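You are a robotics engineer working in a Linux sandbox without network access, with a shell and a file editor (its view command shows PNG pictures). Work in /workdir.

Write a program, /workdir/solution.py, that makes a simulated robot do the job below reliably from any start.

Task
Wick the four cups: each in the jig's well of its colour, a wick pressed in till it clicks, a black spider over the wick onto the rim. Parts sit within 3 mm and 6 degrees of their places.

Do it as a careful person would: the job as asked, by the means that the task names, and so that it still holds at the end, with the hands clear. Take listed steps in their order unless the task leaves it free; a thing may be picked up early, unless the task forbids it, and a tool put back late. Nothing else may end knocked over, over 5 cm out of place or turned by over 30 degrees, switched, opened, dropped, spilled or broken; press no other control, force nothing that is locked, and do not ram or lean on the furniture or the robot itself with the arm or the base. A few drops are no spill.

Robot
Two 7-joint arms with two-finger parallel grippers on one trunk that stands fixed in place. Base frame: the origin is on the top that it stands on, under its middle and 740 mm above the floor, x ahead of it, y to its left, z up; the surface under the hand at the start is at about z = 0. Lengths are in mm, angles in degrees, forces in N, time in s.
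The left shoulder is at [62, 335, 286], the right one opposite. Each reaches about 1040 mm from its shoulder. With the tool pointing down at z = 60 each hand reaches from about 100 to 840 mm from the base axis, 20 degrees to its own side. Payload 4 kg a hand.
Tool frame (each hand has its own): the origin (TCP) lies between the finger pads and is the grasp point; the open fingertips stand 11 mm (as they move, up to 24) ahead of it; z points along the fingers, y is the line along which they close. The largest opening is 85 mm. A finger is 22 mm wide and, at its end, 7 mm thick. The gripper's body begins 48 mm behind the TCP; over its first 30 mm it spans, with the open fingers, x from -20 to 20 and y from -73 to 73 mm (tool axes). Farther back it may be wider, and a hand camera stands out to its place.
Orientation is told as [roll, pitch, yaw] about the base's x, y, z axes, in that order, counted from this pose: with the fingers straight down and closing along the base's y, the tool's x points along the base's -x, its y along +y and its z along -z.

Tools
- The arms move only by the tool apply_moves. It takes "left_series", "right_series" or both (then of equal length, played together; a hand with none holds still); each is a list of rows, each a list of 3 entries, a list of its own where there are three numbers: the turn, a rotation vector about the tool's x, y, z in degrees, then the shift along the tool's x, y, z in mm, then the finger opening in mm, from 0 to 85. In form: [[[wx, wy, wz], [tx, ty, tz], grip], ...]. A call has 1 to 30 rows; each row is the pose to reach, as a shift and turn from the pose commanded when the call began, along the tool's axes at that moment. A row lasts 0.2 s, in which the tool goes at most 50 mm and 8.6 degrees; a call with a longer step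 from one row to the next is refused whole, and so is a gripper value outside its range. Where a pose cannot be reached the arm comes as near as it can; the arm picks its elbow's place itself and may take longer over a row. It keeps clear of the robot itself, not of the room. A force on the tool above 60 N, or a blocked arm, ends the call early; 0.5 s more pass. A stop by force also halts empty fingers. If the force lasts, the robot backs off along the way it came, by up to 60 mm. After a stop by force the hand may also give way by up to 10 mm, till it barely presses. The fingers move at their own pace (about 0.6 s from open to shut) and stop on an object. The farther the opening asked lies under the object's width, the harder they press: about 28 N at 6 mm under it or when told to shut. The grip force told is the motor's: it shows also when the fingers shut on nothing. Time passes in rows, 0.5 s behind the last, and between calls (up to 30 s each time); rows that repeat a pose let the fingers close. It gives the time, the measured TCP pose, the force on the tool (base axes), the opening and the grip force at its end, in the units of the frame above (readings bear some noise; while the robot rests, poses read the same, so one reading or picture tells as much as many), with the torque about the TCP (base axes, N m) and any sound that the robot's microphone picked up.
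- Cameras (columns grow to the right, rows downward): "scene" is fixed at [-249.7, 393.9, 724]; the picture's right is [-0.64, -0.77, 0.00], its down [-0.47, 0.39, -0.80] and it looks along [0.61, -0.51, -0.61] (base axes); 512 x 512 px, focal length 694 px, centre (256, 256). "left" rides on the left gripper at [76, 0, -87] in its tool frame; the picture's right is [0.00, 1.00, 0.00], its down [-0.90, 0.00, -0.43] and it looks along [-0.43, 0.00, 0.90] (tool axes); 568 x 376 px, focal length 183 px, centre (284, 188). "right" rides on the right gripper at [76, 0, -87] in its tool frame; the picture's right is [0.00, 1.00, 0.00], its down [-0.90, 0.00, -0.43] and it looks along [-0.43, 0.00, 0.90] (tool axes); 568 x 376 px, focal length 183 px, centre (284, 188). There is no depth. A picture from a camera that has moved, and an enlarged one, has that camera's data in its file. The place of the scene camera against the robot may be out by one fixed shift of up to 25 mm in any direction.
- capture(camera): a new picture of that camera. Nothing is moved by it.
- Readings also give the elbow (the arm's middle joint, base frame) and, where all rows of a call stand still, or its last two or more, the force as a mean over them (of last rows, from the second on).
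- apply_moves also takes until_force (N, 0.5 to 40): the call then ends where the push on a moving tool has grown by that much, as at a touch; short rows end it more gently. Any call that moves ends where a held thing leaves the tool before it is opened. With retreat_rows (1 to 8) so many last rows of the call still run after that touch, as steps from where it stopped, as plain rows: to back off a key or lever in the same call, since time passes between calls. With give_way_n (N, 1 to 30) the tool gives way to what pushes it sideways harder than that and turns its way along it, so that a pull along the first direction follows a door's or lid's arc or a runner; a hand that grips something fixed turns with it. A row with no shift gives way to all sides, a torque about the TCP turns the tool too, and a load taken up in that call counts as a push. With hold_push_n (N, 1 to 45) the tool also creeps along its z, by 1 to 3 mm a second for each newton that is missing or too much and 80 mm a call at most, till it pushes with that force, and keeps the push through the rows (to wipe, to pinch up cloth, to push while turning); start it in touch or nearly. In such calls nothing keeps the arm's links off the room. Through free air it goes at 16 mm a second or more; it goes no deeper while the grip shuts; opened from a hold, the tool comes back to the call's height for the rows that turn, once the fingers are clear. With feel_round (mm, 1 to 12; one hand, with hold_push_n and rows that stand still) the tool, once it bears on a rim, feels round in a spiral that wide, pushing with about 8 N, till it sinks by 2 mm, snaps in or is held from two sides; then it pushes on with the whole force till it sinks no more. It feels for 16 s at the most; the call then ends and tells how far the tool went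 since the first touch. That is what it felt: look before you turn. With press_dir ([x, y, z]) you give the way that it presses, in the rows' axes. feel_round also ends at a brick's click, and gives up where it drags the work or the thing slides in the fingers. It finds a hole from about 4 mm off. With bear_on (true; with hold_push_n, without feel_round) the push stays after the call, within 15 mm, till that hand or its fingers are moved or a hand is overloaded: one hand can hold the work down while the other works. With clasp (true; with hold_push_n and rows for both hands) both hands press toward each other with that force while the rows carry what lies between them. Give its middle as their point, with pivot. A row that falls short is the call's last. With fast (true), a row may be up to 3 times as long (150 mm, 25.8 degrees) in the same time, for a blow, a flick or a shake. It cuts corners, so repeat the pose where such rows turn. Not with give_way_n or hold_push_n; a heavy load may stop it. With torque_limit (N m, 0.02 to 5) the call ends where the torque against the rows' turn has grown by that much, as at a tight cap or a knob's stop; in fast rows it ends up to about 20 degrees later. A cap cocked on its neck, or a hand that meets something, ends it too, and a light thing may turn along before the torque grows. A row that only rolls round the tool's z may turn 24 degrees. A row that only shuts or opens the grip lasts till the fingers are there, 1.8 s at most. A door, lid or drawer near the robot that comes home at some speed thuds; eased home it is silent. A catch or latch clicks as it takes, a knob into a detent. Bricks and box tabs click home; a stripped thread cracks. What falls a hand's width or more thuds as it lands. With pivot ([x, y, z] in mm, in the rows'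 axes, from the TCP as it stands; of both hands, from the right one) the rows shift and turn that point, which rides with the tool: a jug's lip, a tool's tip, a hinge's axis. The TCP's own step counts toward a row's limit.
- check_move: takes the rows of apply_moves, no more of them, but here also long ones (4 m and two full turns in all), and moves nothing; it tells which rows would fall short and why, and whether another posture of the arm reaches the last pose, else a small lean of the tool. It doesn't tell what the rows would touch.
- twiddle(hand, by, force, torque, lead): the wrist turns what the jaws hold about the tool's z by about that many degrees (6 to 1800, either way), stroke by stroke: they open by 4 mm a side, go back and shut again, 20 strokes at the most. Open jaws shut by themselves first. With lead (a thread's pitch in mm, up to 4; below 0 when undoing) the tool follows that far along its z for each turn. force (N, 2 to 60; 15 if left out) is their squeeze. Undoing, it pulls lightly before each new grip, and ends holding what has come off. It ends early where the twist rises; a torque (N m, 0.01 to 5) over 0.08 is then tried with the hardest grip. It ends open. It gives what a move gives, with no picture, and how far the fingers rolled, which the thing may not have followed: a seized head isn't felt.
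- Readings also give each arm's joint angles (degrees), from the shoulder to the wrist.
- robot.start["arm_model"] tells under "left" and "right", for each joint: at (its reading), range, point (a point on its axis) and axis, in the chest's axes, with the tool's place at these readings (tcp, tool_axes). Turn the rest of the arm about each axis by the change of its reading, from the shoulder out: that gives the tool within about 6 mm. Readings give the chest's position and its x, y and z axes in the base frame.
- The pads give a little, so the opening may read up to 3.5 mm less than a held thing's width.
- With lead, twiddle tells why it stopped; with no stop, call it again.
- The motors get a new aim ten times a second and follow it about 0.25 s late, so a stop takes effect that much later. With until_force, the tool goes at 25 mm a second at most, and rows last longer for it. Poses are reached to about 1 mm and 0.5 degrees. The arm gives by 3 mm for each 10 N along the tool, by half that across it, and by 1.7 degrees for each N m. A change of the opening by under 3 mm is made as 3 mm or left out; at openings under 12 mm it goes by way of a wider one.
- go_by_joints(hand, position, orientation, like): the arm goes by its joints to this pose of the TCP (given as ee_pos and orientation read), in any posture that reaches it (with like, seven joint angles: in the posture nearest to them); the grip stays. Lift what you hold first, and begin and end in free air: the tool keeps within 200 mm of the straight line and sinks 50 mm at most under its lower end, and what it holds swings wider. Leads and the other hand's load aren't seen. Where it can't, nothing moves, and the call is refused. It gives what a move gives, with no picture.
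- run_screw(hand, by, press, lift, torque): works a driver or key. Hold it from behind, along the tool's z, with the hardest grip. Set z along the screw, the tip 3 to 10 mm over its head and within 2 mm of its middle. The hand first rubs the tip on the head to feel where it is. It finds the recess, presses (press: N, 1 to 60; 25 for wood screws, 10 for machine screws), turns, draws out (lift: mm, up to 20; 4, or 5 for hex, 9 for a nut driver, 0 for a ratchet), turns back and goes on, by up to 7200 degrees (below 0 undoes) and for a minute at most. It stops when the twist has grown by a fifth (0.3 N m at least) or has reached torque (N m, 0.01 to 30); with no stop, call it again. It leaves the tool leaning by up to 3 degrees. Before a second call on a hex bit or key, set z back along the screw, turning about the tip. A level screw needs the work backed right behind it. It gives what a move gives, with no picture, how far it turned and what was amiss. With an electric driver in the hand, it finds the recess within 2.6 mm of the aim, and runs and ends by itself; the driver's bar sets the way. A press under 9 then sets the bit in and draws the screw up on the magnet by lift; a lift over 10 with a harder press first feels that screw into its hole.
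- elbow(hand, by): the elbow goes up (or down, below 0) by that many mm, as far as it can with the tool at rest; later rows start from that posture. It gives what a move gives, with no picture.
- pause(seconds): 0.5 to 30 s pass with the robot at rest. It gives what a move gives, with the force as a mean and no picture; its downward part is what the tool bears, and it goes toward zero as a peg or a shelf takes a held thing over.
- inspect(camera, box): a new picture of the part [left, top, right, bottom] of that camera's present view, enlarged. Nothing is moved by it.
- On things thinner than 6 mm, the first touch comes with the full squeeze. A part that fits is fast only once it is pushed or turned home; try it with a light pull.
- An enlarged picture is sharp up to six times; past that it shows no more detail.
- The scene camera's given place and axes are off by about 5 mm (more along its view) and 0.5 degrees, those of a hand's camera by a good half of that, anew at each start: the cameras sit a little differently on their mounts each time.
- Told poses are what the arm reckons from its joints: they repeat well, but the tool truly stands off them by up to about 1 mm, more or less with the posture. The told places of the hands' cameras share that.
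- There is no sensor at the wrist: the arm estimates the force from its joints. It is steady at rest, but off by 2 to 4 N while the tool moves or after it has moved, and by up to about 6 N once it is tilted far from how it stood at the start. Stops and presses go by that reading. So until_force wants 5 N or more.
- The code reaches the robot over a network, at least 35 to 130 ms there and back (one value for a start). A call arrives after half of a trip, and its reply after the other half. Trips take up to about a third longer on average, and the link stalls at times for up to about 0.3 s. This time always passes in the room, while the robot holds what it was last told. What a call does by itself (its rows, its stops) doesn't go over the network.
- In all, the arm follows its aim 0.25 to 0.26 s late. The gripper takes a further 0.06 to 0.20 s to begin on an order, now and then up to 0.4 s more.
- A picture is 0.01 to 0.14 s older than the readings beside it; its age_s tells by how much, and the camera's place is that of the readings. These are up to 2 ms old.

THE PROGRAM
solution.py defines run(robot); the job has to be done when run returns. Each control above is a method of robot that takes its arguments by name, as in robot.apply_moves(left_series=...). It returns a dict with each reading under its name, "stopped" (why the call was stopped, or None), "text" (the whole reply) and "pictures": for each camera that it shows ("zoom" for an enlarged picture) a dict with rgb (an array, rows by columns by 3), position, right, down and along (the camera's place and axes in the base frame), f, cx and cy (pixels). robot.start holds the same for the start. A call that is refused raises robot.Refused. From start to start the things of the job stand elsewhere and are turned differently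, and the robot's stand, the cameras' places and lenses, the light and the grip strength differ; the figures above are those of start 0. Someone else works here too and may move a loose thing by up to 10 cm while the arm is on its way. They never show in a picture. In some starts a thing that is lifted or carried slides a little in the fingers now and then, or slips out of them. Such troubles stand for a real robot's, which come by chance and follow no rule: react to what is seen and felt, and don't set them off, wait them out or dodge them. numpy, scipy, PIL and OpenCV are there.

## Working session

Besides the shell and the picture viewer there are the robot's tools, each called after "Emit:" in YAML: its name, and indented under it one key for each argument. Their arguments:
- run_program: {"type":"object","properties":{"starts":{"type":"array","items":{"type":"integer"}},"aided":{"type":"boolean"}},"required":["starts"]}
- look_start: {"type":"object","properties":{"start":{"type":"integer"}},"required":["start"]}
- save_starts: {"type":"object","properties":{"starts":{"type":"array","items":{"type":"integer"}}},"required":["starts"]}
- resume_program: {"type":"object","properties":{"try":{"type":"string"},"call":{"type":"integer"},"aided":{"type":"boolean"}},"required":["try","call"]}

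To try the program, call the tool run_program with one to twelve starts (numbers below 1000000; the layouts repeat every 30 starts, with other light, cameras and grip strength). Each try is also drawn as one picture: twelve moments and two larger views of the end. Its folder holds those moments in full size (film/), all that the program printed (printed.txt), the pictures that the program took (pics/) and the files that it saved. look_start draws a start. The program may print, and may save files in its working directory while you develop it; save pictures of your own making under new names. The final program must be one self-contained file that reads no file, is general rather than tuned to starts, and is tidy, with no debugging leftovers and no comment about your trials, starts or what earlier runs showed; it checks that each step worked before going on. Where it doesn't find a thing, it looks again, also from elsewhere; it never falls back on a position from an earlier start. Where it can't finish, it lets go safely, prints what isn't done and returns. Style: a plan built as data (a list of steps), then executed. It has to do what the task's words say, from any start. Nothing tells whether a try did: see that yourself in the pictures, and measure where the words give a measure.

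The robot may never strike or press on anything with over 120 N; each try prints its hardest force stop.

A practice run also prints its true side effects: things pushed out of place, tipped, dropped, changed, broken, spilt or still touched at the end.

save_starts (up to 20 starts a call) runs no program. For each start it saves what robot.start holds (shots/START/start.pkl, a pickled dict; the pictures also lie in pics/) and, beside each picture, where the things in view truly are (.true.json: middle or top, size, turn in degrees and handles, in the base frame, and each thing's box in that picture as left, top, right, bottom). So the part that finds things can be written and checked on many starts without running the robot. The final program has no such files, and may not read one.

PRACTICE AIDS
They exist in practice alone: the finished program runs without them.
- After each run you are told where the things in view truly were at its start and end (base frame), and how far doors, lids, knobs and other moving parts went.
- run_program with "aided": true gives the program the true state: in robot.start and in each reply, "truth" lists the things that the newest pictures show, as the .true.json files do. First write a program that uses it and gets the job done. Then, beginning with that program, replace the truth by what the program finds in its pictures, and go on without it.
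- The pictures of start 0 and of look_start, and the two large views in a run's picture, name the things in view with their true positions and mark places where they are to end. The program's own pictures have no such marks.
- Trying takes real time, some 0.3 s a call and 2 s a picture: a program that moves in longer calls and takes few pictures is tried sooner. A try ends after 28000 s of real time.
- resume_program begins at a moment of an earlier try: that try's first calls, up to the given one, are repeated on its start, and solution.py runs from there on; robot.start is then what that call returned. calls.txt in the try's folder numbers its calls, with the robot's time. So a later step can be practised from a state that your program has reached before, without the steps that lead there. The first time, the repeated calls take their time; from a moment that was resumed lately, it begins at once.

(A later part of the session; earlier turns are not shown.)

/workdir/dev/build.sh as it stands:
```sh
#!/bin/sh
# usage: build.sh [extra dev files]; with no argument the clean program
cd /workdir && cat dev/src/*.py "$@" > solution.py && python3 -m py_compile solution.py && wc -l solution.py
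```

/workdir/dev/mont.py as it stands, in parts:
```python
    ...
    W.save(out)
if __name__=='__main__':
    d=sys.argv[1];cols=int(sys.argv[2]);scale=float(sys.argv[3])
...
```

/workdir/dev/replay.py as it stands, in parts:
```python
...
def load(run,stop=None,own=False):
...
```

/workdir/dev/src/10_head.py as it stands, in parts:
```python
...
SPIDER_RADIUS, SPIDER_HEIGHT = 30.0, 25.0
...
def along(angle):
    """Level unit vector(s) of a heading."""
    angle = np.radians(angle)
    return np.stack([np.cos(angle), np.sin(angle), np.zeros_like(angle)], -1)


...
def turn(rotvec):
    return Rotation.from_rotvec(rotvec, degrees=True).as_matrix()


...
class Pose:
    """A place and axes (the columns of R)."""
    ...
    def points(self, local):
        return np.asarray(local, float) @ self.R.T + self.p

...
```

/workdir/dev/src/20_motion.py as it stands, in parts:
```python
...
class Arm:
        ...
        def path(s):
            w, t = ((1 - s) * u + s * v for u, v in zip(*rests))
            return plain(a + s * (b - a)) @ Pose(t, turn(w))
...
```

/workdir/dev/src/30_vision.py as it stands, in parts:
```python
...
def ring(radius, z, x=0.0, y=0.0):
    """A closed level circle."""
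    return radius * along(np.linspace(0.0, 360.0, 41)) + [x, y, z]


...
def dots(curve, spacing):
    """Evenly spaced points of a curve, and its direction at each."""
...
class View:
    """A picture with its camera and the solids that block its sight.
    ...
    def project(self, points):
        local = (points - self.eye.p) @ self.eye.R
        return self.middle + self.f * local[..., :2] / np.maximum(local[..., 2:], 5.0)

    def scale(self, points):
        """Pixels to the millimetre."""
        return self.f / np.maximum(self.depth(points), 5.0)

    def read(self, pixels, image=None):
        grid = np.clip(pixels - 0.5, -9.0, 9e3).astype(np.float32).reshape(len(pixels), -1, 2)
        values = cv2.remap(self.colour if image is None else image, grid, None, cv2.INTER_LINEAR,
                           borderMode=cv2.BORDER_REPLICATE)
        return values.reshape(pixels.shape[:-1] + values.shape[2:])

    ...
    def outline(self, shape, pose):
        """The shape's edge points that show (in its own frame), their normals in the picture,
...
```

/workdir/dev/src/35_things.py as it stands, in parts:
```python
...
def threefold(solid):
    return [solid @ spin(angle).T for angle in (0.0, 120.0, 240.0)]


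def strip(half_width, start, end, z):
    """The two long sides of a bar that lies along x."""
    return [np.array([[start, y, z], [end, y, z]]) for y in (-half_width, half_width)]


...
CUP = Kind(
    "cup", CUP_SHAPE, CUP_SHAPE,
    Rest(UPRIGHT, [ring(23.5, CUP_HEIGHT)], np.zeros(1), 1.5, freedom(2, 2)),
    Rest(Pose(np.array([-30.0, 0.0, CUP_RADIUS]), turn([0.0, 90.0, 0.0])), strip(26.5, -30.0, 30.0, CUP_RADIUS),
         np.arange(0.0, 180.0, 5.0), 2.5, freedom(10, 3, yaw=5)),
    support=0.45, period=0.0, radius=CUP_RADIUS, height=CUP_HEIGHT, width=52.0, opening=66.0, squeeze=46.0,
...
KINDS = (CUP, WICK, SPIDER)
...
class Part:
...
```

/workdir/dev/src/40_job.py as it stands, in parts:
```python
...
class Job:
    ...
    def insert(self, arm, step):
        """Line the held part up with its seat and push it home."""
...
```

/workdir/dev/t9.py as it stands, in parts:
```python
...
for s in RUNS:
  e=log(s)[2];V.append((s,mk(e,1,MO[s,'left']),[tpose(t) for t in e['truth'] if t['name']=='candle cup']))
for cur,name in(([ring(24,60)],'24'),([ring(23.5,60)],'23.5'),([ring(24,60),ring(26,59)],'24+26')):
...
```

View /workdir/start0/pics/000_scene.png

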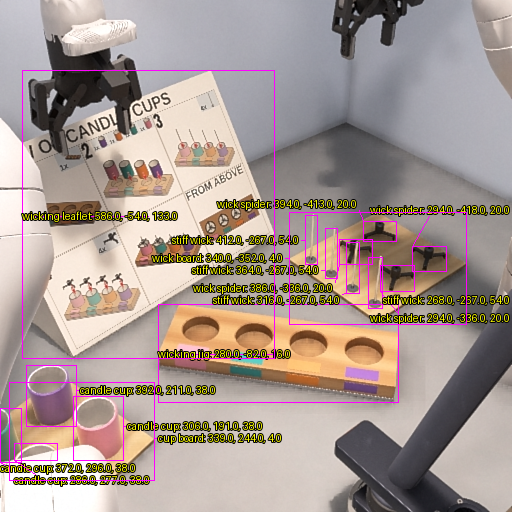

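```bash
cd /workdir; dev/build.sh; for d in runs/008* runs/009* runs/010* runs/012*; do if [ -f $d/dev.log ]; then echo "== $d"; grep -B1 -A1 -E "left the tool|  !" $d/dev.log | cut -c1-210 | head -14; fi; done 2>/dev/null | head -150
```

```text
1440 solution.py
== runs/009_start2
== runs/010_start0
 106.5 p034 take l[392.9 210.1  62.2] w51.7
 111.2 p034     STOP stopped in row 14 (left hand): the held thing left the tool; the commanded pose is now the [372.   55.8  98.7] 46.0
 114.5 p034 recover l[371.6  55.8 164.1] w65.9 missed [371.8  55.9  73.6]
== runs/010_start16
== runs/010_start23
== runs/010_start25
== runs/010_start3
 133.3 p098 calibrate False [0. 0. 0.] jig [243.9  49.9   0. ] yaw57.1 ['pink', 'teal', 'orange', 'purple']
 133.3 p098   ! survey the left camera does not find the jig
 133.3 p098 Traceback (most recent call last):
== runs/010_start7
 232.8 p063 take l[365.4 342.8  62.4] w52.0
 238.1 p063     STOP stopped in row 19 (left hand): the held thing left the tool; the commanded pose is now the [376.2  90.7  99.5] 45.2
 241.7 p063 recover l[376.   90.9 164.7] w66.3 missed [376.1  90.8  74.4]
--
 483.5 p118 measure  spider@[ 292.8 -301.1    8.1] yaw101 lean0.1 s0.67
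 490.8 p119   ! measure the spider is no longer where it was
 490.8 p119   ! take the spider is no longer where it was
 493.5 p119 recover r[ 295.5 -300.5  154.9] w30.3 missed [ 292.8 -301.1   20.6]
--
 559.5 p135 take r[ 370.6 -296.7   44.6] w16.0
 564.6 p135     STOP stopped in row 19 (right hand): the held thing left the tool; the commanded pose is now th [447.6 -90.3  68.5] 8.5
 568.8 p135 recover r[448.  -89.8 155.9] w29.6 missed [446.7 -90.6  43.9]
== runs/012_start101
== runs/012_start104
 150.5 p149 take l[343.  201.1  63.4] w51.1
 153.6 p151     STOP stopped in row 9 (left hand): the held thing left the tool; the commanded pose is now the  [353.8 108.6  85.3] 45.1
 158.3 p155 recover l[353.9 108.2 155.1] w66.0 missed [353.8 108.8  60.2]
== runs/012_start105
 309.6 p284 take r[ 219.6 -216.3   96. ] w2.8
 318.3 p289   ! the wick does not sit in the fingers as it should
 326.7 p295 lower above 19.0 F[0.5 1.6 0.1]
--
 618.1 p591 take l[358.9 131.5  25.7] w2.8
 639.6 p597   ! recover the left hand: out of reach
 641.5 p599   ! recover the left hand: out of reach
 642.9 p600     heard thud
== runs/012_start106
== runs/012_start108
== runs/012_start109
 447.3 p427 measure  spider@[ 238.6 -285.8    8.1] yaw-0 lean0.4 s0.70
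 455.2 p435   ! measure the spider is no longer where it was
 455.2 p435   ! take the spider is no longer where it was
 457.7 p437 recover r[ 242.4 -282.4  155.6] w30.0 missed [ 238.7 -285.7   20.6]
== runs/012_start111
== runs/012_start17
 852.2 p752 plan right to [275.5 -72.6  67. ] yaw38.6 polar[338.  51. 103.   3.  -0.]
 856.3 p756   ! measure the spider is no longer where it was
 856.3 p756   ! take the spider is no longer where it was
 858.7 p758 recover r[ 396.2 -159.5  155.5] w29.5 missed [ 396.8 -159.2   14.6]
== runs/012_start20
 474.2 p410 measure  spider@[ 184.8 -333.7    8.2] yaw115 lean0.1 s0.69
 481.9 p417   ! measure the spider is no longer where it was
 481.9 p417   ! take the spider is no longer where it was
 484.7 p419 recover r[ 193.4 -336.9  154.8] w29.9 missed [ 184.8 -333.7   20.7]
== runs/012_start26
 120.0 p105 take l[239.  223.3  64.5] w52.1
 123.1 p107     STOP stopped in row 8 (left hand): the held thing left the tool; the commanded pose is now the  [294.9 138.2  86.8] 46.5
 127.5 p111 recover l[295.  137.7 155.3] w66.3 missed [292.8 139.9  59.7]
== runs/012_start29
 577.1 p543 take r[ 289.4 -471.1   44.7] w15.2
 580.4 p545     STOP stopped in row 9 (right hand): the held thing left the tool; the commanded pose is now the [ 348.2 -407.    68.7] 8.4
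 584.5 p549 recover r[ 348.4 -406.9  155.8] w30.4 missed [ 345.6 -406.1   43.9]
== runs/012_start3
 563.6 p663 measure  spider@[ 287.1 -318.1    8.1] yaw-0 lean0.1 s0.66
 571.8 p671   ! measure the spider is no longer where it was
 571.8 p671   ! take the spider is no longer where it was
 574.4 p673 recover r[ 290.6 -317.3  155.6] w30.0 missed [ 287.1 -318.1   20.6]
--
 594.0 p694 take r[ 296.8 -263.8   45.5] w15.3
 597.5 p696     STOP stopped in row 11 (right hand): the held thing left the tool; the commanded pose is now th [ 300.1 -144.2   67.5] 7.2
 601.9 p700 recover r[ 300.2 -144.4  155.6] w30.0 missed [ 298.  -146.1   42.6]
```

```bash
cd /workdir; cat > dev/mv.py <<'EOF'
import sys,time,pickle,glob;sys.path.insert(0,'/workdir/dev')
from PIL import Image
for f in ('10_head','20_motion','30_vision','35_things'): exec(open(f'/workdir/dev/src/{f}.py').read())
np.set_printoptions(suppress=True,linewidth=200,precision=1)
WS=['015_start0','016_start2','017_start8','018_start11','019_start20','020_start23']; CS=['021_start5','022_start9','023_start22','024_start27','025_start1']
def loadv(run):
    out,truth=pickle.load(open(f'/workdir/runs/{run}/views.pkl','rb'))
    res=[]
    for centre,vs in out:
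        views=[]
        for pic,m,bl in vs:
            v=View(pic,Pose(*m),bl); v.rgb=np.asarray(pic['rgb'],np.float32); views.append(v)
        res.append((centre,views))
    return res,truth
def draw(view,items=(),s=1):
    i=view.rgb.astype(float); im=np.ascontiguousarray(cv2.resize(np.clip(i*190/np.percentile(i,80),0,255).astype(np.uint8),None,fx=s,fy=s,interpolation=cv2.INTER_CUBIC))
    for (shape,pose),col in zip(items,[(255,0,0),(0,0,255),(255,255,0),(255,0,255),(0,255,0),(0,255,255)]*9):
        P,n,_=view.outline(shape,pose)
        for u in view.project(pose.points(P)): cv2.circle(im,(int((u[0]*s-.5)*16),int((u[1]*s-.5)*16)),10,col,-1,cv2.LINE_AA,4)
    return im
def tile(ims,cols=2):
    ims=[np.dstack([i]*3) if i.ndim==2 else i for i in ims]
    h=max(i.shape[0] for i in ims);w=max(i.shape[1] for i in ims);W=np.zeros((h*((len(ims)+cols-1)//cols),w*min(cols,len(ims)),3),np.uint8)
    for k,i in enumerate(ims): W[k//cols*h:k//cols*h+i.shape[0],k%cols*w:k%cols*w+i.shape[1]]=i
    Image.fromarray(W).save('/workdir/dev/m.png')
EOF
cat > /tmp/a.py <<'EOF'
exec(open('/workdir/dev/mv.py').read())
ims=[]
for run in WS[:3]:
    res,truth=loadv(run)
    print(run,[(t['name'][-6:],np.round(t['centre']),t['foot_top_z']) for t in truth if 'wick' in t['name'] and t['name'] in('stiff wick','wick spider')])
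    for v in res[1][1]: ims.append(draw(v)); print(v.size,v.f,v.scale(res[1][0]))
tile(ims,3)
EOF
python3 /tmp/a.py
```

```text
015_start0 [('spider', array([ 375., -234.,   15.]), [-4.0, 33.0]), ('spider', array([ 319., -205.,   12.]), [0.0, 25.0]), ('spider', array([ 314., -284.,   20.]), [8.0, 33.0]), ('spider', array([ 353., -268.,   23.]), [8.0, 38.0]), ('f wick', array([ 352., -143.,   46.]), [0.0, 92.0]), ('f wick', array([ 332., -145.,   46.]), [0.0, 92.0]), ('f wick', array([ 243., -103.,   64.]), [17.0, 111.0]), ('f wick', array([ 331., -136.,   22.]), [-3.0, 48.0])]
[568 376] 342.4 1.090681764891937
[568 376] 315.7 1.0481916686924893
[568 376] 356.5 1.4519507121336306
016_start2 [('spider', array([214., 144.,  79.]), [67.0, 92.0]), ('spider', array([ 309., -147.,   20.]), [8.0, 33.0]), ('spider', array([182., 148.,  47.]), [10.0, 84.0]), ('spider', array([380.,  96.,  79.]), [67.0, 92.0]), ('f wick', array([313.,   8.,   6.]), [-12.0, 24.0]), ('f wick', array([258.,  -5.,   6.]), [-12.0, 24.0]), ('f wick', array([316.,  -6.,   7.]), [-10.0, 23.0]), ('f wick', array([371., 109.,  66.]), [20.0, 112.0])]
[568 376] 335.7 1.0849431878218236
[568 376] 362.2 1.4947183671602529
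[568 376] 314.2 1.0498913533025735
017_start8 [('spider', array([351., -59.,  19.]), [-14.0, 53.0]), ('spider', array([ 389., -149.,   19.]), [-8.0, 45.0]), ('spider', array([292.,  34.,  81.]), [63.0, 99.0]), ('spider', array([ 324., -204.,   20.]), [8.0, 33.0]), ('f wick', array([246.,  59.,  37.]), [18.0, 56.0]), ('f wick', array([311., -27.,  38.]), [22.0, 54.0]), ('f wick', array([ 356., -131.,    6.]), [-11.0, 23.0]), ('f wick', array([ 421., -161.,   10.]), [-12.0, 32.0])]
[568 376] 323.1 1.0680427214470865
[568 376] 364.1 1.4941892240649195
[568 376] 364.7 1.5369540127288013
```

View /workdir/dev/m.png

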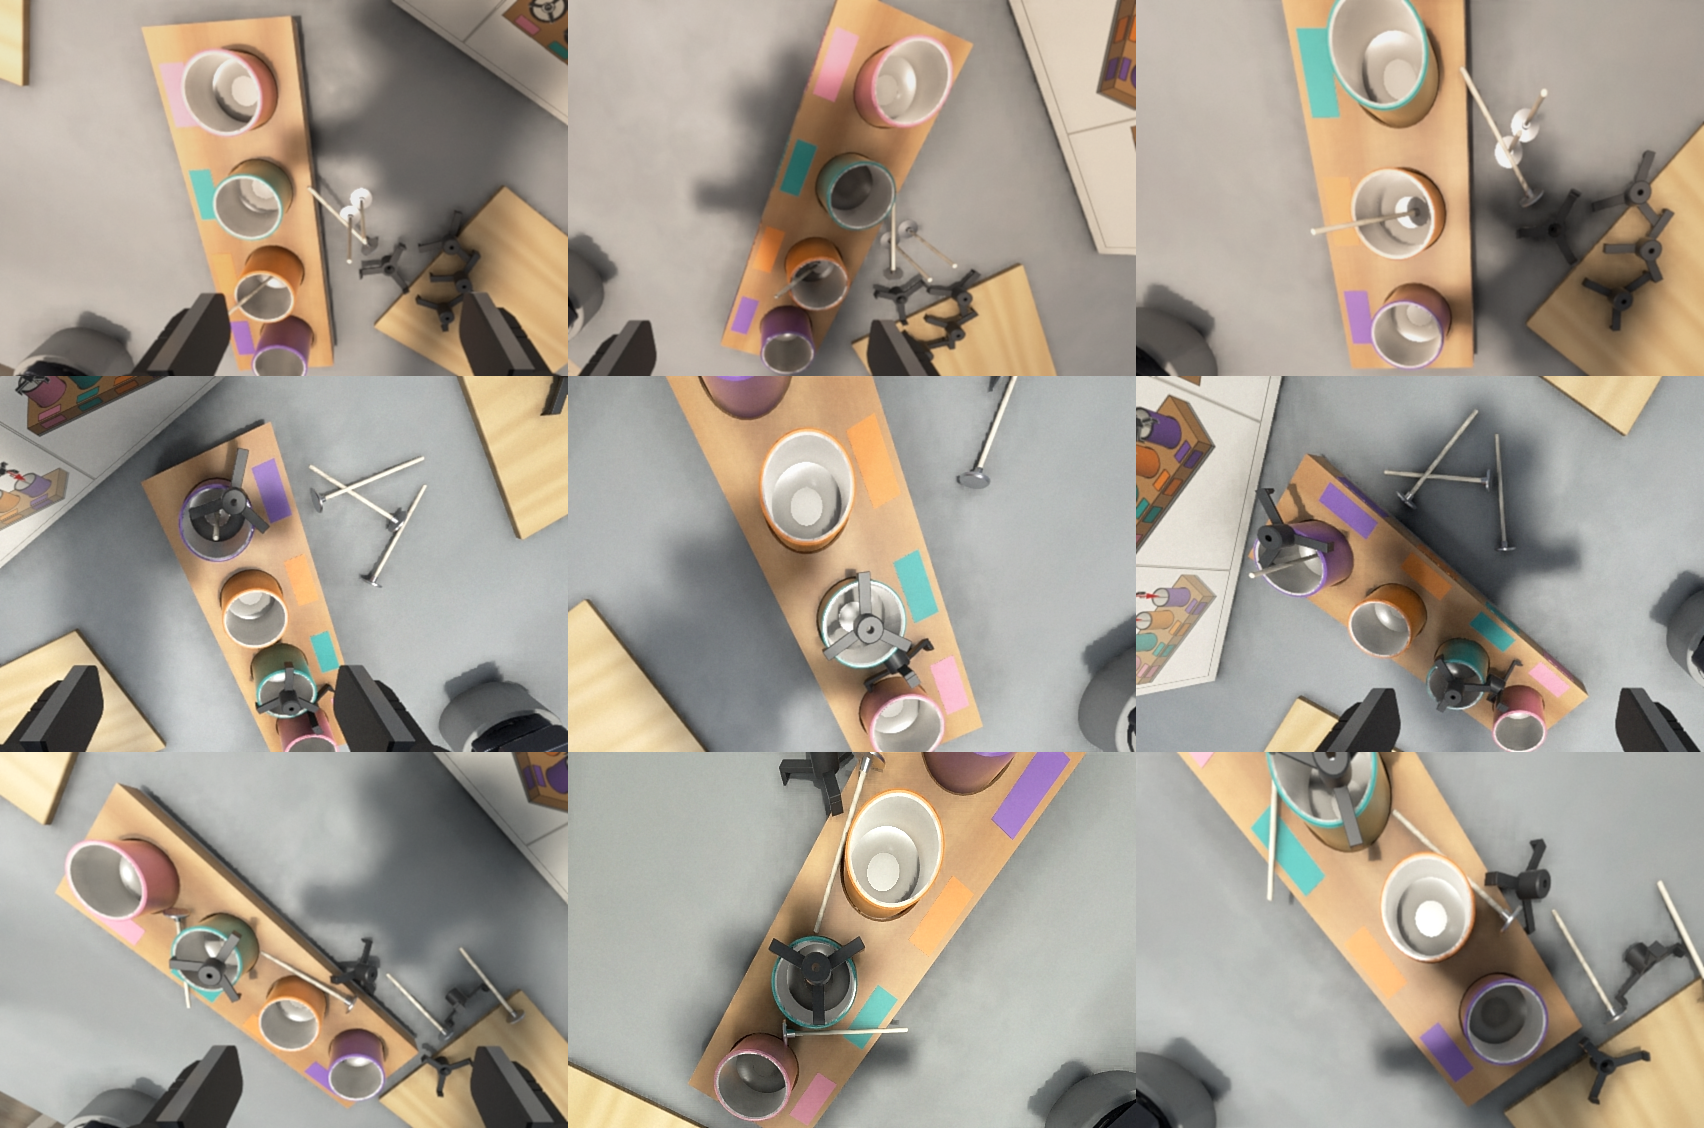

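```bash
cd /workdir; cat > dev/h1.py <<'EOF'
exec(open('/workdir/dev/mv.py').read())
def grain_field(view):
    gx, gy = (cv2.Sobel(view.colour, -1, a, 1 - a) / 4.0 for a in (1, 0))
    power = np.sum(gx ** 2 + gy ** 2, -1) + (1.5*view.faint) ** 2
    f = np.dstack([np.sum(gx ** 2 - gy ** 2, -1), np.sum(2 * gx * gy, -1)]) / power[..., None]
    f = f * cv2.erode(view.open, None, iterations=2)[..., None]
    f[[0,-1]]=0; f[:,[0,-1]]=0
    return cv2.GaussianBlur(f.astype(np.float32), (0, 0), 0.8)
def sample(view, fld, pixels):
    c = np.clip(pixels, 0, view.size - 1).astype(int)
    return fld[c[..., 1], c[..., 0]]
def on_edges(views, fields, points, directions):
    total = 0
    for view, fld in zip(views, fields):
        px = view.project(points); t = view.project(points + directions) - px
        f = sample(view, fld, px)
        total = total - (f[..., 0] * (t[..., 0] ** 2 - t[..., 1] ** 2) + f[..., 1] * 2 * t[..., 0] * t[..., 1]) / (np.sum(t * t, -1) + 0.05)
    return total / len(views)
def frames(d, rng):
    y = np.cross(d, rng.normal(size=d.shape)); y /= np.linalg.norm(y, axis=1)[:, None]
    return np.stack([d, y, np.cross(d, y)], -1)
def edgels(views, fields, centre, radius, rng):
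    points = rng.uniform([centre[0] - radius, centre[1] - radius, 0], [centre[0] + radius, centre[1] + radius, 115], (1000000, 3))
    f = [sample(v, fl, v.project(points)) for v, fl in zip(views, fields)]
    keep = np.mean([np.linalg.norm(x, axis=1) for x in f], 0) > 0.4
    points = points[keep]
    normals = []
    for v, x in zip(views, f):
        g = along(np.degrees(np.arctan2(x[keep, 1], x[keep, 0])) / 2 + 90) @ v.eye.R.T
        normals.append(np.cross(g, points - v.eye.p))
    P, D = [], []
    for a in range(len(views)):
        d = np.cross(normals[a], normals[a - 1]); d /= np.linalg.norm(d, axis=1)[:, None] + 1e-9
        s = on_edges(views, fields, points, d) > 0.45
        P.append(points[s]); D.append(d[s])
    return np.vstack(P), np.vstack(D)
def hunt(curves, views, centre, radius, count=12, sep=18):
    rng = np.random.default_rng(0)
    fields = [grain_field(v) for v in views]
    P, D = edgels(views, fields, centre, radius, rng)
    m, t = (np.vstack(part) for part in zip(*(dots(c, 6.0) for c in curves)))
    def score(R, p): return on_edges(views, fields, m @ R.transpose(0,2,1) + p[:, None], t @ R.transpose(0,2,1)).mean(1)
    i, j = rng.integers(len(P), size=100000), rng.integers(len(m), size=100000)
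    R = frames(D[i] * rng.choice([-1, 1], (len(i), 1)), rng) @ frames(t[j], rng).transpose(0, 2, 1)
    p = P[i] - np.einsum('nij,nj->ni', R, m[j])
    s = np.concatenate([score(R[k:k+10000], p[k:k+10000]) for k in range(0, len(R), 10000)])
    mid = m.mean(0); c = p + R @ mid
    for keep, spread in ((1500, 1.0), (600, 1.0), (300, 0.6), (150, 0.4)):
        order = np.argsort(-s)
        _, first = np.unique(np.rint(c[order] / 10), axis=0, return_index=True)
        best = order[np.sort(first)[:keep]]
        R, c, s = R[best], c[best], s[best]
        for _ in range(9000 // keep):
            R2 = turn(rng.normal(size=(len(R), 3)) * 4 * spread*rng.random((len(R),1))) @ R; c2 = c + rng.normal(size=c.shape) * 2.5 * spread*rng.random((len(R),1))
            s2 = score(R2, c2 - R2 @ mid); b = s2 > s
            R[b], c[b], s[b] = R2[b], c2[b], s2[b]
    out = []
    for k in np.argsort(-s):
        if all(np.linalg.norm(c[k] - o[2]) > sep for o in out): out.append((s[k], Pose(c[k] - R[k] @ mid, R[k]), c[k]))
    return out[:count], len(P)
CURVES = {'wick': [np.array([[0,0,6.],[0,0,92.]]), ring(10, 0.5)], 'spider': [leg for side in strip(3.3, 8.0, SPIDER_RADIUS, 9.0) for leg in threefold(side)] + [ring(7.7, 24)], 'cup': [ring(25, 60), ring(26,0)]}
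NAME={'cup':'candle cup','wick':'stiff wick','spider':'wick spider'}
if __name__=='__main__':
    kind={k.name:k for k in KINDS}[sys.argv[1]]
    ims=[]
    for run in (CS if kind is CUP else WS)[int(sys.argv[2]):int(sys.argv[3])]:
        res,truth=loadv(run)
        T=[np.array(t['centre']) for t in truth if t['name']==NAME[kind.name]]
        print(run,T)
        centre,views=res[1]
        t0=time.time();out,n=hunt(CURVES[kind.name],views,centre,160);print(n,'edgels',round(time.time()-t0,1),'s')
        for s,pose,c in out:
            print(f'  {s:.2f}',c,f'lean {pose.lean:.0f}',f'd {min(np.linalg.norm(Part(kind,pose).middle-t) for t in T):.0f}')
        ims+=[draw(v,[(kind.shape,o[1]) for o in out[:6]]) for v in views]
    tile(ims,3)
EOF
python3 dev/h1.py spider 0 3
```

```text
015_start0 [array([ 375., -234.,   15.]), array([ 319., -205.,   12.]), array([ 314., -284.,   20.]), array([ 353., -268.,   23.])]
111614 edgels 1.8 s
  0.59 [342.9 -94.9  34.1] lean 86 d 114
  0.55 [ 273.6 -148.    24.1] lean 82 d 73
  0.53 [294.8 -29.5  35.8] lean 70 d 178
  0.51 [ 186.4 -133.3   70.2] lean 71 d 161
  0.50 [ 296.3 -136.3   62.8] lean 85 d 88
  0.50 [288.9 -42.5  54.6] lean 72 d 170
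  0.50 [ 263.7 -159.2   36.5] lean 86 d 75
  0.49 [342.6 -99.2  60.6] lean 85 d 118
  0.49 [347.8 -89.2  16.1] lean 86 d 119
  0.48 [ 225.4 -190.5   43. ] lean 85 d 99
  0.48 [ 284.9 -141.6   39.1] lean 85 d 76
  0.48 [ 332.9 -115.9   21.5] lean 87 d 91
016_start2 [array([214., 144.,  79.]), array([ 309., -147.,   20.]), array([182., 148.,  47.]), array([380.,  96.,  79.])]
69577 edgels 1.7 s
  0.46 [306.7 164.   49.8] lean 95 d 100
  0.44 [242.9   8.8   2.7] lean 72 d 158
  0.42 [261.1   1.6   6.8] lean 110 d 156
  0.41 [375.2 149.   28.3] lean 97 d 74
  0.41 [237.4 183.1  35.1] lean 96 d 64
  0.40 [217.1 104.5  34.9] lean 80 d 57
  0.39 [209.   80.2   7.1] lean 79 d 83
  0.39 [289.3 170.8  32. ] lean 96 d 93
  0.39 [198.7 115.    3.8] lean 96 d 57
  0.39 [266.1 -17.3  -9.4] lean 106 d 139
  0.38 [295.   61.6  36. ] lean 81 d 101
  0.38 [246.4  12.9  22. ] lean 72 d 146
017_start8 [array([351., -59.,  19.]), array([ 389., -149.,   19.]), array([292.,  34.,  81.]), array([ 324., -204.,   20.])]
83757 edgels 1.8 s
  0.55 [234.9  39.5  35.8] lean 100 d 74
  0.54 [320.  -42.5  27.1] lean 81 d 37
  0.53 [315.4 -33.1  47.5] lean 81 d 53
  0.53 [328.7 -21.7  -2.6] lean 100 d 48
  0.51 [320.3 -51.6  49. ] lean 86 d 44
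  0.50 [325.3 -16.2  16.6] lean 99 d 49
  0.50 [326.6 -49.3   9.5] lean 100 d 27
  0.50 [245.3  35.3  63.5] lean 82 d 49
  0.48 [ 209.1 -134.8  -14. ] lean 77 d 138
  0.48 [213.7 -68.8   9.7] lean 78 d 137
  0.47 [327.3  22.5   7. ] lean 99 d 83
  0.47 [317.7 -14.3  62.4] lean 99 d 58
```

```bash
cd /workdir; python3 dev/h1.py cup 0 3; cp dev/m.png dev/a.png; cat > /tmp/a.py <<'EOF'
exec(open('/workdir/dev/mv.py').read())
ims=[]
for run in WS[3:6]:
    res,truth=loadv(run)
    v=res[1][1][1]; sc=float(v.scale(res[1][0]))
    sh=v.colour[...,0]
    def disc(mm): return cv2.getStructuringElement(cv2.MORPH_ELLIPSE,(2*int(mm*sc/2)+1,)*2)
    w=cv2.morphologyEx(sh,cv2.MORPH_TOPHAT,disc(9)); b=cv2.morphologyEx(sh,cv2.MORPH_BLACKHAT,disc(26))
    ims+=[draw(v),(np.clip(w/0.2,0,1)*255).astype(np.uint8),(np.clip(b/0.6,0,1)*255).astype(np.uint8)]
tile(ims,3)
EOF
python3 /tmp/a.py
```

```text
021_start5 [array([301.,  96.,  26.]), array([358., 119.,  30.]), array([245., 175.,  35.]), array([402.,  89.,  30.])]
44483 edgels 2.7 s
  0.48 [194.8 -53.    5.4] lean 164 d 184
  0.42 [203.7 -44.9  62.8] lean 9 d 175
  0.42 [266.1  -7.9   3.7] lean 177 d 112
  0.39 [203.8 -49.   44.5] lean 8 d 176
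  0.39 [261.   -8.5  62.7] lean 8 d 118
  0.37 [126.8 -93.5   1.3] lean 163 d 259
  0.35 [192.9 -55.4 -15.8] lean 164 d 191
  0.35 [135.1 -89.   60.5] lean 5 d 251
  0.33 [139.8 -93.3  36.1] lean 25 d 249
  0.32 [221.5 -53.6  66.6] lean 34 d 174
  0.32 [277.9 -17.7  62.6] lean 23 d 122
  0.31 [263.6  -5.5  32.1] lean 2 d 108
022_start9 [array([408., -20.,  52.]), array([398., 178.,  38.]), array([325., 144.,  38.]), array([352.,  70.,  30.])]
54609 edgels 2.8 s
  0.45 [249.1 -64.3   4.4] lean 162 d 171
  0.44 [334.1 -39.2   5.3] lean 168 d 90
  0.42 [172.1 -94.1   7.5] lean 28 d 244
  0.41 [335.5 -40.  -13.4] lean 167 d 100
  0.41 [326.7 -41.6  46.6] lean 7 d 84
  0.40 [352.8  71.1  26.7] lean 2 d 3
  0.39 [259.6 -56.7  58.9] lean 13 d 153
  0.37 [246.3 -69.6 -12.7] lean 168 d 181
  0.36 [325.2 144.2  33.8] lean 1 d 4
  0.36 [186.8 -85.5  60.7] lean 8 d 229
  0.36 [186.4 -88.2  35.7] lean 28 d 229
  0.35 [253.8 -61.2  26.2] lean 15 d 161
023_start22 [array([332., 202.,  30.]), array([411., 215.,  30.]), array([263., 178.,  26.]), array([357., 156.,  30.])]
92750 edgels 2.7 s
  0.60 [357.2 156.1  30. ] lean 1 d 1
  0.46 [354.9 157.3  87. ] lean 174 d 56
  0.44 [262.9 178.1  25.8] lean 88 d 1
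  0.42 [410.5 216.   28.4] lean 2 d 2
  0.39 [254.9  26.1   3.5] lean 169 d 154
  0.39 [332.8  41.7   7.9] lean 162 d 119
  0.38 [327.4  56.3  55.1] lean 20 d 107
  0.38 [260.5  12.1  61.8] lean 18 d 170
  0.37 [333.   44.2 -12.2] lean 171 d 122
  0.36 [286.2 122.9  24.2] lean 88 d 59
  0.35 [175.3   0.9   8.4] lean 156 d 199
  0.35 [408.1  76.3  -0.1] lean 173 d 99
```

View /workdir/dev/m.png

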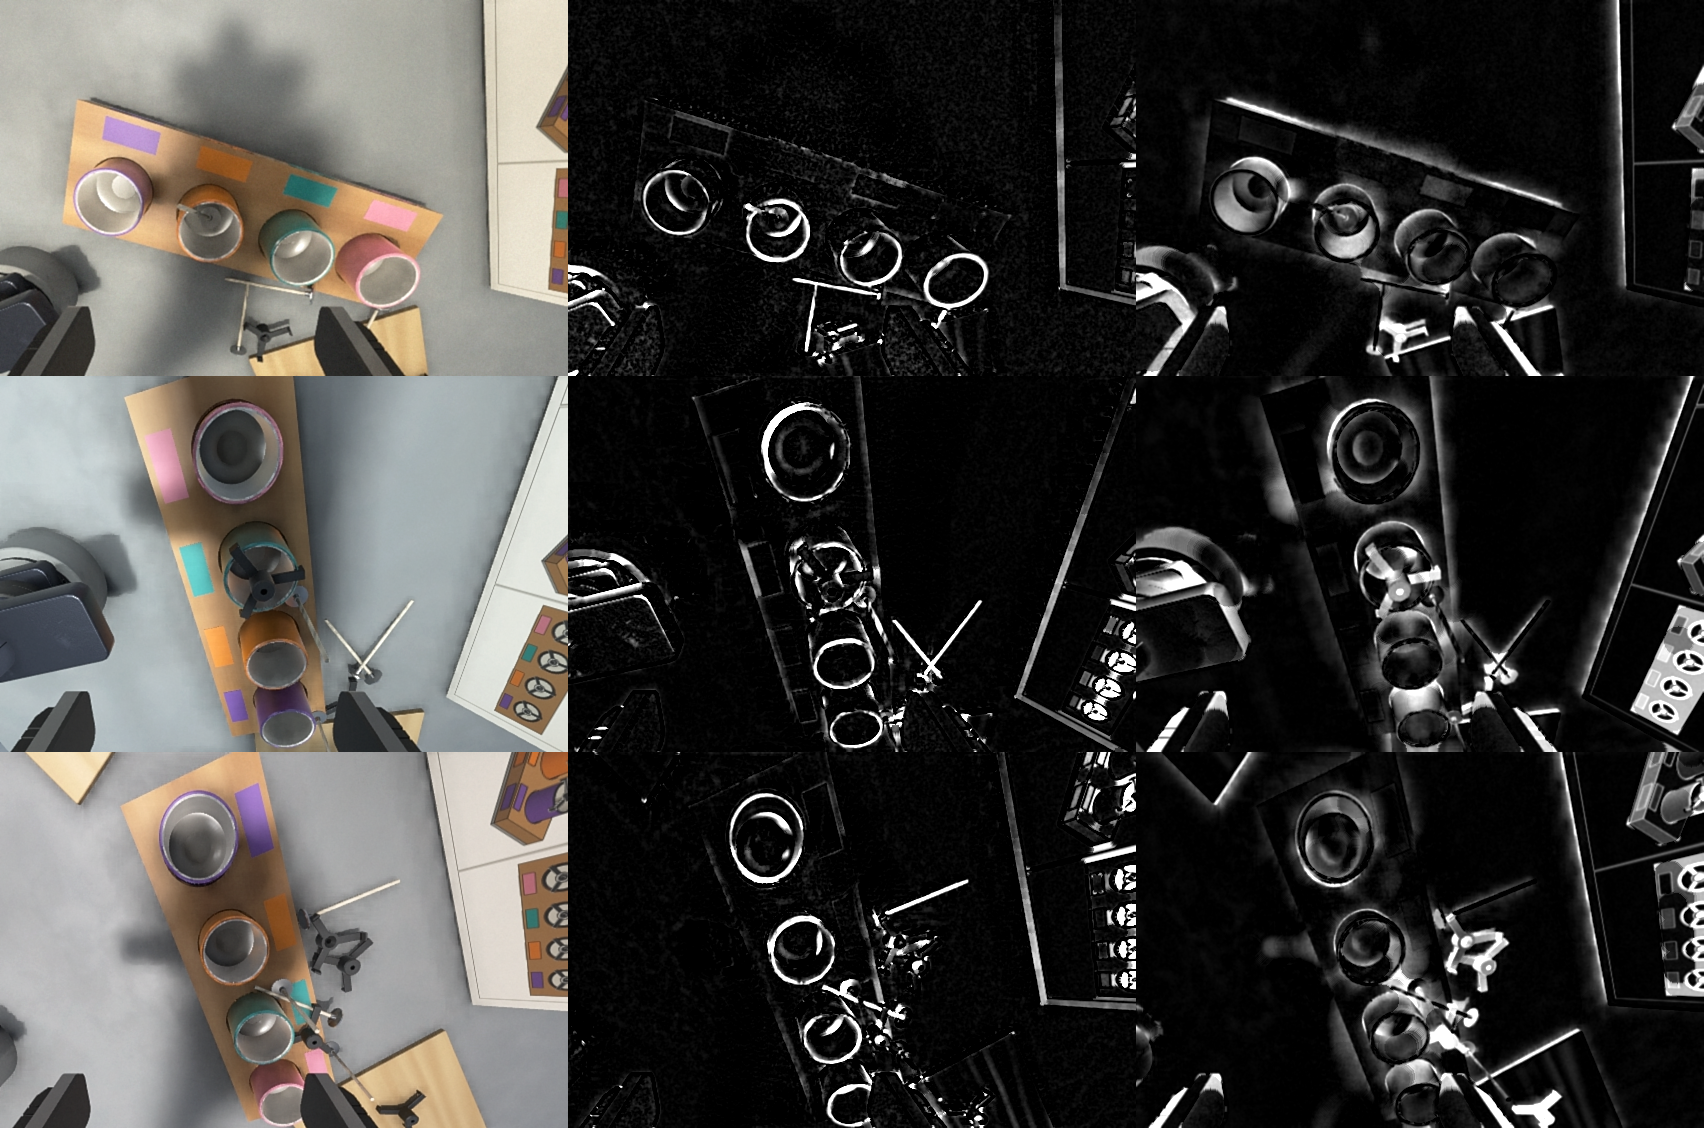

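View /workdir/dev/a.png

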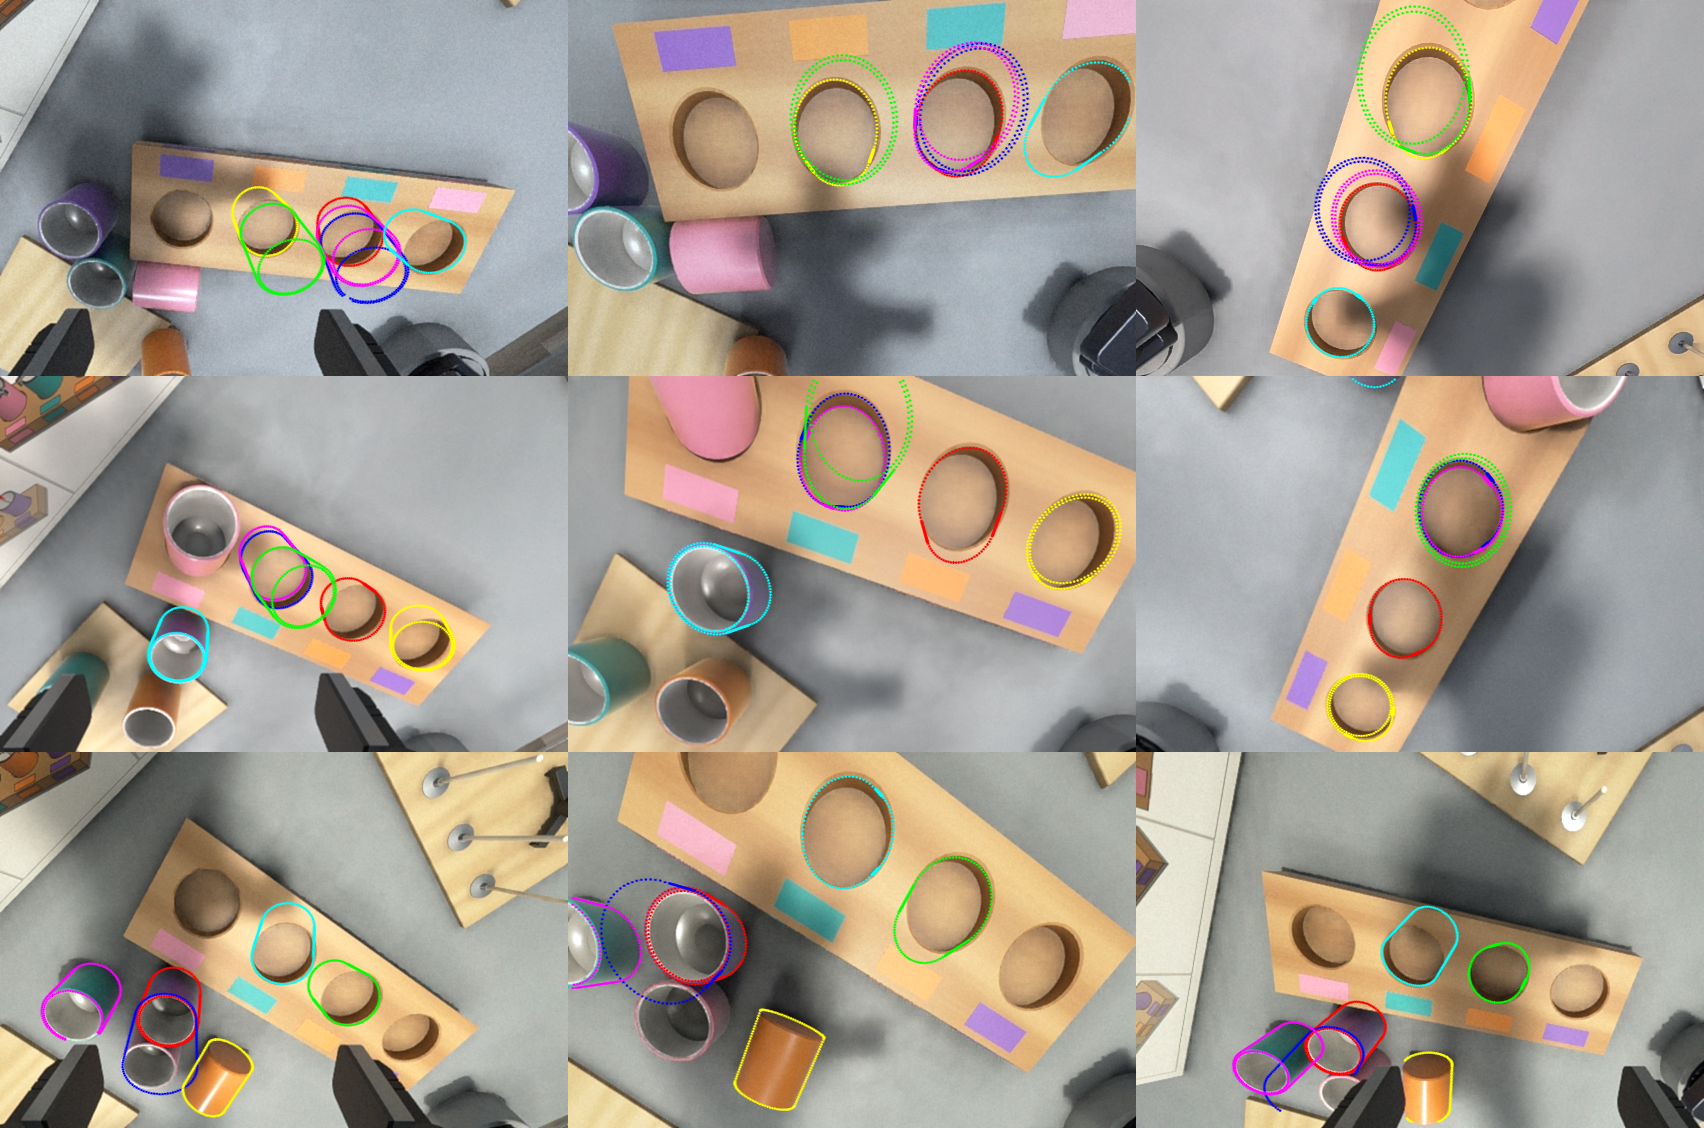

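```bash
cd /workdir; cat > dev/h2.py <<'EOF'
exec(open('/workdir/dev/mv.py').read())
def relief(view, centre, size, sign, full):
    disc = cv2.getStructuringElement(cv2.MORPH_ELLIPSE, (2 * int(size * view.scale(centre) / 2) + 1,) * 2)
    m = np.minimum(cv2.morphologyEx(sign * view.colour[..., 0], cv2.MORPH_TOPHAT, disc) / full, 1.0)
    m = np.where(view.open > 0, m, 0.2).astype(np.float32)
    m[[0, -1]] = m[:, [0, -1]] = 0.2
    return cv2.GaussianBlur(m, (0, 0), 0.8)
def hunt(look, views, centre, radius, count=8, sep=18):
    core, halo, size, sign, full = look
    rng = np.random.default_rng(0)
    maps = [relief(v, centre, size, sign, full) for v in views]
    def likeness(points):
        return np.mean([m[tuple(np.clip(v.project(points), 0, v.size - 1).astype(int).T[::-1])].T for v, m in zip(views, maps)], axis=0)
    mid = core.mean(0); core = core - mid
    def score(R, c):
        s = likeness(core @ R.transpose(0, 2, 1) + c[:, None]).mean(1)
        if halo is not None: s = s - 0.6*likeness((halo - mid) @ R.transpose(0, 2, 1) + c[:, None]).mean(1)
        return s
    points = rng.uniform([centre[0] - radius, centre[1] - radius, 0], [centre[0] + radius, centre[1] + radius, 115], (1000000, 3))
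    points = points[np.argsort(-likeness(points))[:8000]].repeat(20, 0)
    R = Rotation.random(len(points), random_state=0).as_matrix()
    c = points - np.einsum('nij,nj->ni', R, core[rng.integers(len(core), size=len(R))])
    s = np.concatenate([score(R[k:k+20000], c[k:k+20000]) for k in range(0, len(R), 20000)])
    for keep, spread in ((2000, 2.0), (800, 1.5), (300, 1.0), (150, 0.5)):
        order = np.argsort(-s)
        _, first = np.unique(np.rint(c[order] / 8), axis=0, return_index=True)
        best = order[np.sort(first)[:keep]]
        R, c, s = R[best], c[best], s[best]
        for _ in range(30000 // keep):
            R2 = turn(rng.normal(size=(len(R), 3)) * 5 * spread*rng.random((len(R),1))) @ R; c2 = c + rng.normal(size=c.shape) * 2.5 * spread*rng.random((len(R),1))
            s2 = score(R2, c2); b = s2 > s
            R[b], c[b], s[b] = R2[b], c2[b], s2[b]
    out = []
    for k in np.argsort(-s):
        if all(np.linalg.norm(c[k] - o[2]) > sep for o in out): out.append((s[k], Pose(c[k] - R[k] @ mid, R[k]), c[k]))
    return out[:count]
leg=np.array([[12,0,8.5],[18,0,8.5],[24,0,8.5],[28.5,0,7],[29,0,2.],[4,0,21.],[4,0,12.]])
hal=np.array([[18,8,8.5],[18,-8,8.5],[27,8,8.5],[27,-8,8.5],[14,0,19.],[36,0,8.]])
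LOOK = {'wick': (np.linspace([0,0,5.],[0,0,90.],16), None, 9, 1, 0.15), 'spider': (np.vstack(threefold(leg)), np.vstack(threefold(hal)), 26, -1, 0.55)}
NAME={'cup':'candle cup','wick':'stiff wick','spider':'wick spider'}
if __name__=='__main__':
    kind={k.name:k for k in KINDS}[sys.argv[1]]
    ims=[]
    for run in (CS if kind is CUP else WS)[int(sys.argv[2]):int(sys.argv[3])]:
        res,truth=loadv(run)
        T=[np.array(t['centre']) for t in truth if t['name']==NAME[kind.name]]
        print(run,T)
        for centre,views in res:
            t0=time.time();out=hunt(LOOK[kind.name],views,centre,160);print(' ',centre,round(time.time()-t0,1),'s')
            for s,pose,c in out:
                print(f'  {s:.2f}',c,f'lean {pose.lean:.0f}',f'd {min(np.linalg.norm(Part(kind,pose).middle-t) for t in T):.0f}')
            if centre is res[0][0]: ims+=[draw(v,[(kind.shape,o[1]) for o in out[:6]]) for v in views]
    tile(ims,3)
EOF
python3 dev/h2.py spider 0 3; cp dev/m.png dev/a.png;  python3 dev/h2.py wick 0 3
```

```text
015_start0 [array([ 375., -234.,   15.]), array([ 319., -205.,   12.]), array([ 314., -284.,   20.]), array([ 353., -268.,   23.])]
  [ 320.1 -211.9   20. ] 1.9 s
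  0.66 [ 308.9 -287.    13. ] lean 6 d 7
  0.62 [ 347.6 -275.     4.7] lean 163 d 23
  0.60 [ 315.4 -211.5    1.6] lean 171 d 15
  0.57 [ 370.2 -241.    -4. ] lean 168 d 24
  0.53 [ 326.1 -134.7   40.4] lean 22 d 78
  0.51 [ 319.2 -172.1   86.2] lean 13 d 84
  0.51 [ 324.3 -125.3   22.5] lean 35 d 82
  0.50 [ 319.3 -210.2   19.3] lean 123 d 7
  [ 300.1 -101.9   20. ] 1.8 s
  0.63 [ 313.1 -208.7    6.7] lean 162 d 11
  0.59 [ 369.7 -234.8   15.3] lean 27 d 6
  0.58 [ 346.3 -271.9   11.3] lean 161 d 17
  0.54 [ 367.6 -245.4   -0.5] lean 63 d 18
  0.53 [ 308.6 -284.1   16.2] lean 10 d 5
  0.51 [ 346.  -258.6   32.5] lean 94 d 13
  0.51 [ 366.2 -264.7   10.1] lean 43 d 19
  0.47 [ 348.4 -227.1    9.3] lean 176 d 29
016_start2 [array([214., 144.,  79.]), array([ 309., -147.,   20.]), array([182., 148.,  47.]), array([380.,  96.,  79.])]
  [294.7   0.4  20. ] 1.7 s
  0.56 [ 303.1 -149.2   19.7] lean 7 d 7
  0.49 [ 301.8 -156.6    1.4] lean 52 d 19
  0.43 [236.9  30.4  -9.8] lean 91 d 140
  0.43 [388.5  93.3  25.1] lean 33 d 52
  0.42 [395.6  91.2  52.4] lean 50 d 30
  0.41 [327.1  12.7  -3.4] lean 132 d 129
  0.41 [264.5 -13.   -0.9] lean 61 d 142
  0.41 [ 306.6 -135.4   41.2] lean 75 d 24
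  [274.7 110.4  20. ] 1.7 s
  0.55 [184.4 142.7  58.6] lean 31 d 16
  0.51 [165.8 153.   46. ] lean 27 d 17
  0.49 [162.3 171.2  22.7] lean 150 d 41
  0.48 [155.  168.3   2.8] lean 64 d 54
  0.47 [182.5 146.6  76.9] lean 61 d 30
  0.47 [178.5 129.5  40.3] lean 105 d 23
  0.47 [179.7 160.2  30.3] lean 76 d 19
  0.46 [141.9 170.7 -18.9] lean 110 d 82
017_start8 [array([351., -59.,  19.]), array([ 389., -149.,   19.]), array([292.,  34.,  81.]), array([ 324., -204.,   20.])]
  [ 315.8 -128.4   20. ] 1.8 s
  0.74 [ 390.2 -155.1   13.1] lean 131 d 9
  0.70 [ 328.  -201.5   24.3] lean 5 d 8
  0.61 [346.3 -60.9  14.9] lean 41 d 5
  0.58 [ 328.1 -208.6    5. ] lean 47 d 15
  0.56 [ 397.6 -156.3   -5.3] lean 136 d 29
  0.51 [334.5 -42.8   5.7] lean 33 d 25
  0.50 [326.9 -45.5  27.1] lean 18 d 29
  0.50 [340.2 -61.7  -5.7] lean 157 d 29
  [295.8 -18.4  20. ] 1.8 s
  0.64 [343.6 -59.9  17.5] lean 35 d 7
  0.62 [348.7 -59.8  -5.6] lean 133 d 27
  0.53 [290.8  33.   30. ] lean 165 d 54
  0.52 [290.8  38.1  10.2] lean 32 d 68
  0.52 [328.1 -45.1  16.1] lean 29 d 25
  0.51 [292.4  43.1 -18.3] lean 21 d 97
  0.51 [285.5  55.4   4.7] lean 67 d 79
  0.51 [331.  -50.3  56.1] lean 69 d 45
015_start0 [array([ 352., -143.,   46.]), array([ 332., -145.,   46.]), array([ 243., -103.,   64.]), array([ 331., -136.,   22.])]
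  [ 320.1 -211.9   20. ] 1.0 s
  0.92 [ 331.5 -138.8   22.4] lean 73 d 4
  0.81 [ 332.8 -145.8  -15.3] lean 29 d 40
  0.79 [ 336.  -130.3   44.9] lean 34 d 16
  0.78 [ 337.6 -136.1  -33.3] lean 154 d 54
  0.77 [ 236.4 -104.6   19.5] lean 42 d 46
  0.76 [ 334.8 -152.6    4.7] lean 20 d 25
  0.76 [ 334.8 -142.1   62.3] lean 34 d 16
  0.75 [ 250.9 -114.3   41.9] lean 138 d 26
  [ 300.1 -101.9   20. ] 1.0 s
  0.88 [ 330.6 -138.9   22.8] lean 108 d 2
  0.76 [ 189.8 -158.4   48.7] lean 43 d 80
  0.76 [ 325.1 -158.3   16. ] lean 109 d 22
  0.75 [ 331.9 -142.2   -1.3] lean 149 d 23
  0.74 [ 343.5 -144.7  -16.8] lean 19 d 43
  0.73 [ 335.7 -123.5   37.1] lean 152 d 22
  0.71 [ 247.5 -133.1   77.2] lean 145 d 33
  0.70 [ 318.8 -170.8   40.3] lean 148 d 29
016_start2 [array([313.,   8.,   6.]), array([258.,  -5.,   6.]), array([316.,  -6.,   7.]), array([371., 109.,  66.])]
  [294.7   0.4  20. ] 1.0 s
  0.99 [312.5   8.4   1.5] lean 84 d 5
  0.98 [326.8  16.8 -23. ] lean 16 d 35
  0.96 [257.9  -6.5   7.6] lean 94 d 2
  0.95 [316.1   8.4  19.5] lean 17 d 13
  0.93 [330.3  20.4 -44. ] lean 14 d 56
  0.91 [313.1 -13.3   5.9] lean 88 d 9
  0.90 [295.9   1.    2.9] lean 95 d 20
  0.90 [311.7   4.1  43.2] lean 17 d 36
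  [274.7 110.4  20. ] 0.9 s
  0.88 [256.6  -4.9   6.7] lean 96 d 3
  0.82 [279.3  -5.8  18.9] lean 152 d 26
  0.81 [139.7 160.   50.1] lean 45 d 209
  0.79 [288.8   0.8  43.5] lean 152 d 46
  0.77 [201.5 156.3  19. ] lean 138 d 171
  0.76 [197.5 143.7  73.8] lean 43 d 174
  0.76 [212.  143.2  39.6] lean 37 d 159
  0.76 [247.4  10.4  10.2] lean 99 d 21
017_start8 [array([246.,  59.,  37.]), array([311., -27.,  38.]), array([ 356., -131.,    6.]), array([ 421., -161.,   10.])]
  [ 315.8 -128.4   20. ] 1.1 s
  0.99 [ 355.6 -131.7    7. ] lean 85 d 1
  0.97 [311.4 -25.5  38.9] lean 96 d 1
  0.88 [ 420.9 -161.3   10.6] lean 99 d 2
  0.81 [ 355.9 -112.8    4.6] lean 94 d 17
  0.81 [315.9 -44.8  43.1] lean 100 d 21
  0.79 [ 426.4 -196.4   -2.4] lean 26 d 39
  0.77 [ 418.3 -191.    17.2] lean 26 d 31
  0.77 [ 358.8 -167.3  -13. ] lean 170 d 40
  [295.8 -18.4  20. ] 1.0 s
  0.90 [311.9 -28.2  40. ] lean 83 d 2
  0.88 [222.7  49.7  20.5] lean 155 d 29
  0.86 [ 257.5 -119.4   13.6] lean 154 d 100
  0.82 [ 259.6 -109.2   36.4] lean 156 d 96
  0.81 [ 255.4 -130.7   -5. ] lean 149 d 101
  0.80 [245.6  57.   39.5] lean 94 d 3
  0.79 [228.5  40.   45.7] lean 156 d 28
  0.79 [329.9 -75.1   1.9] lean 162 d 62
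```

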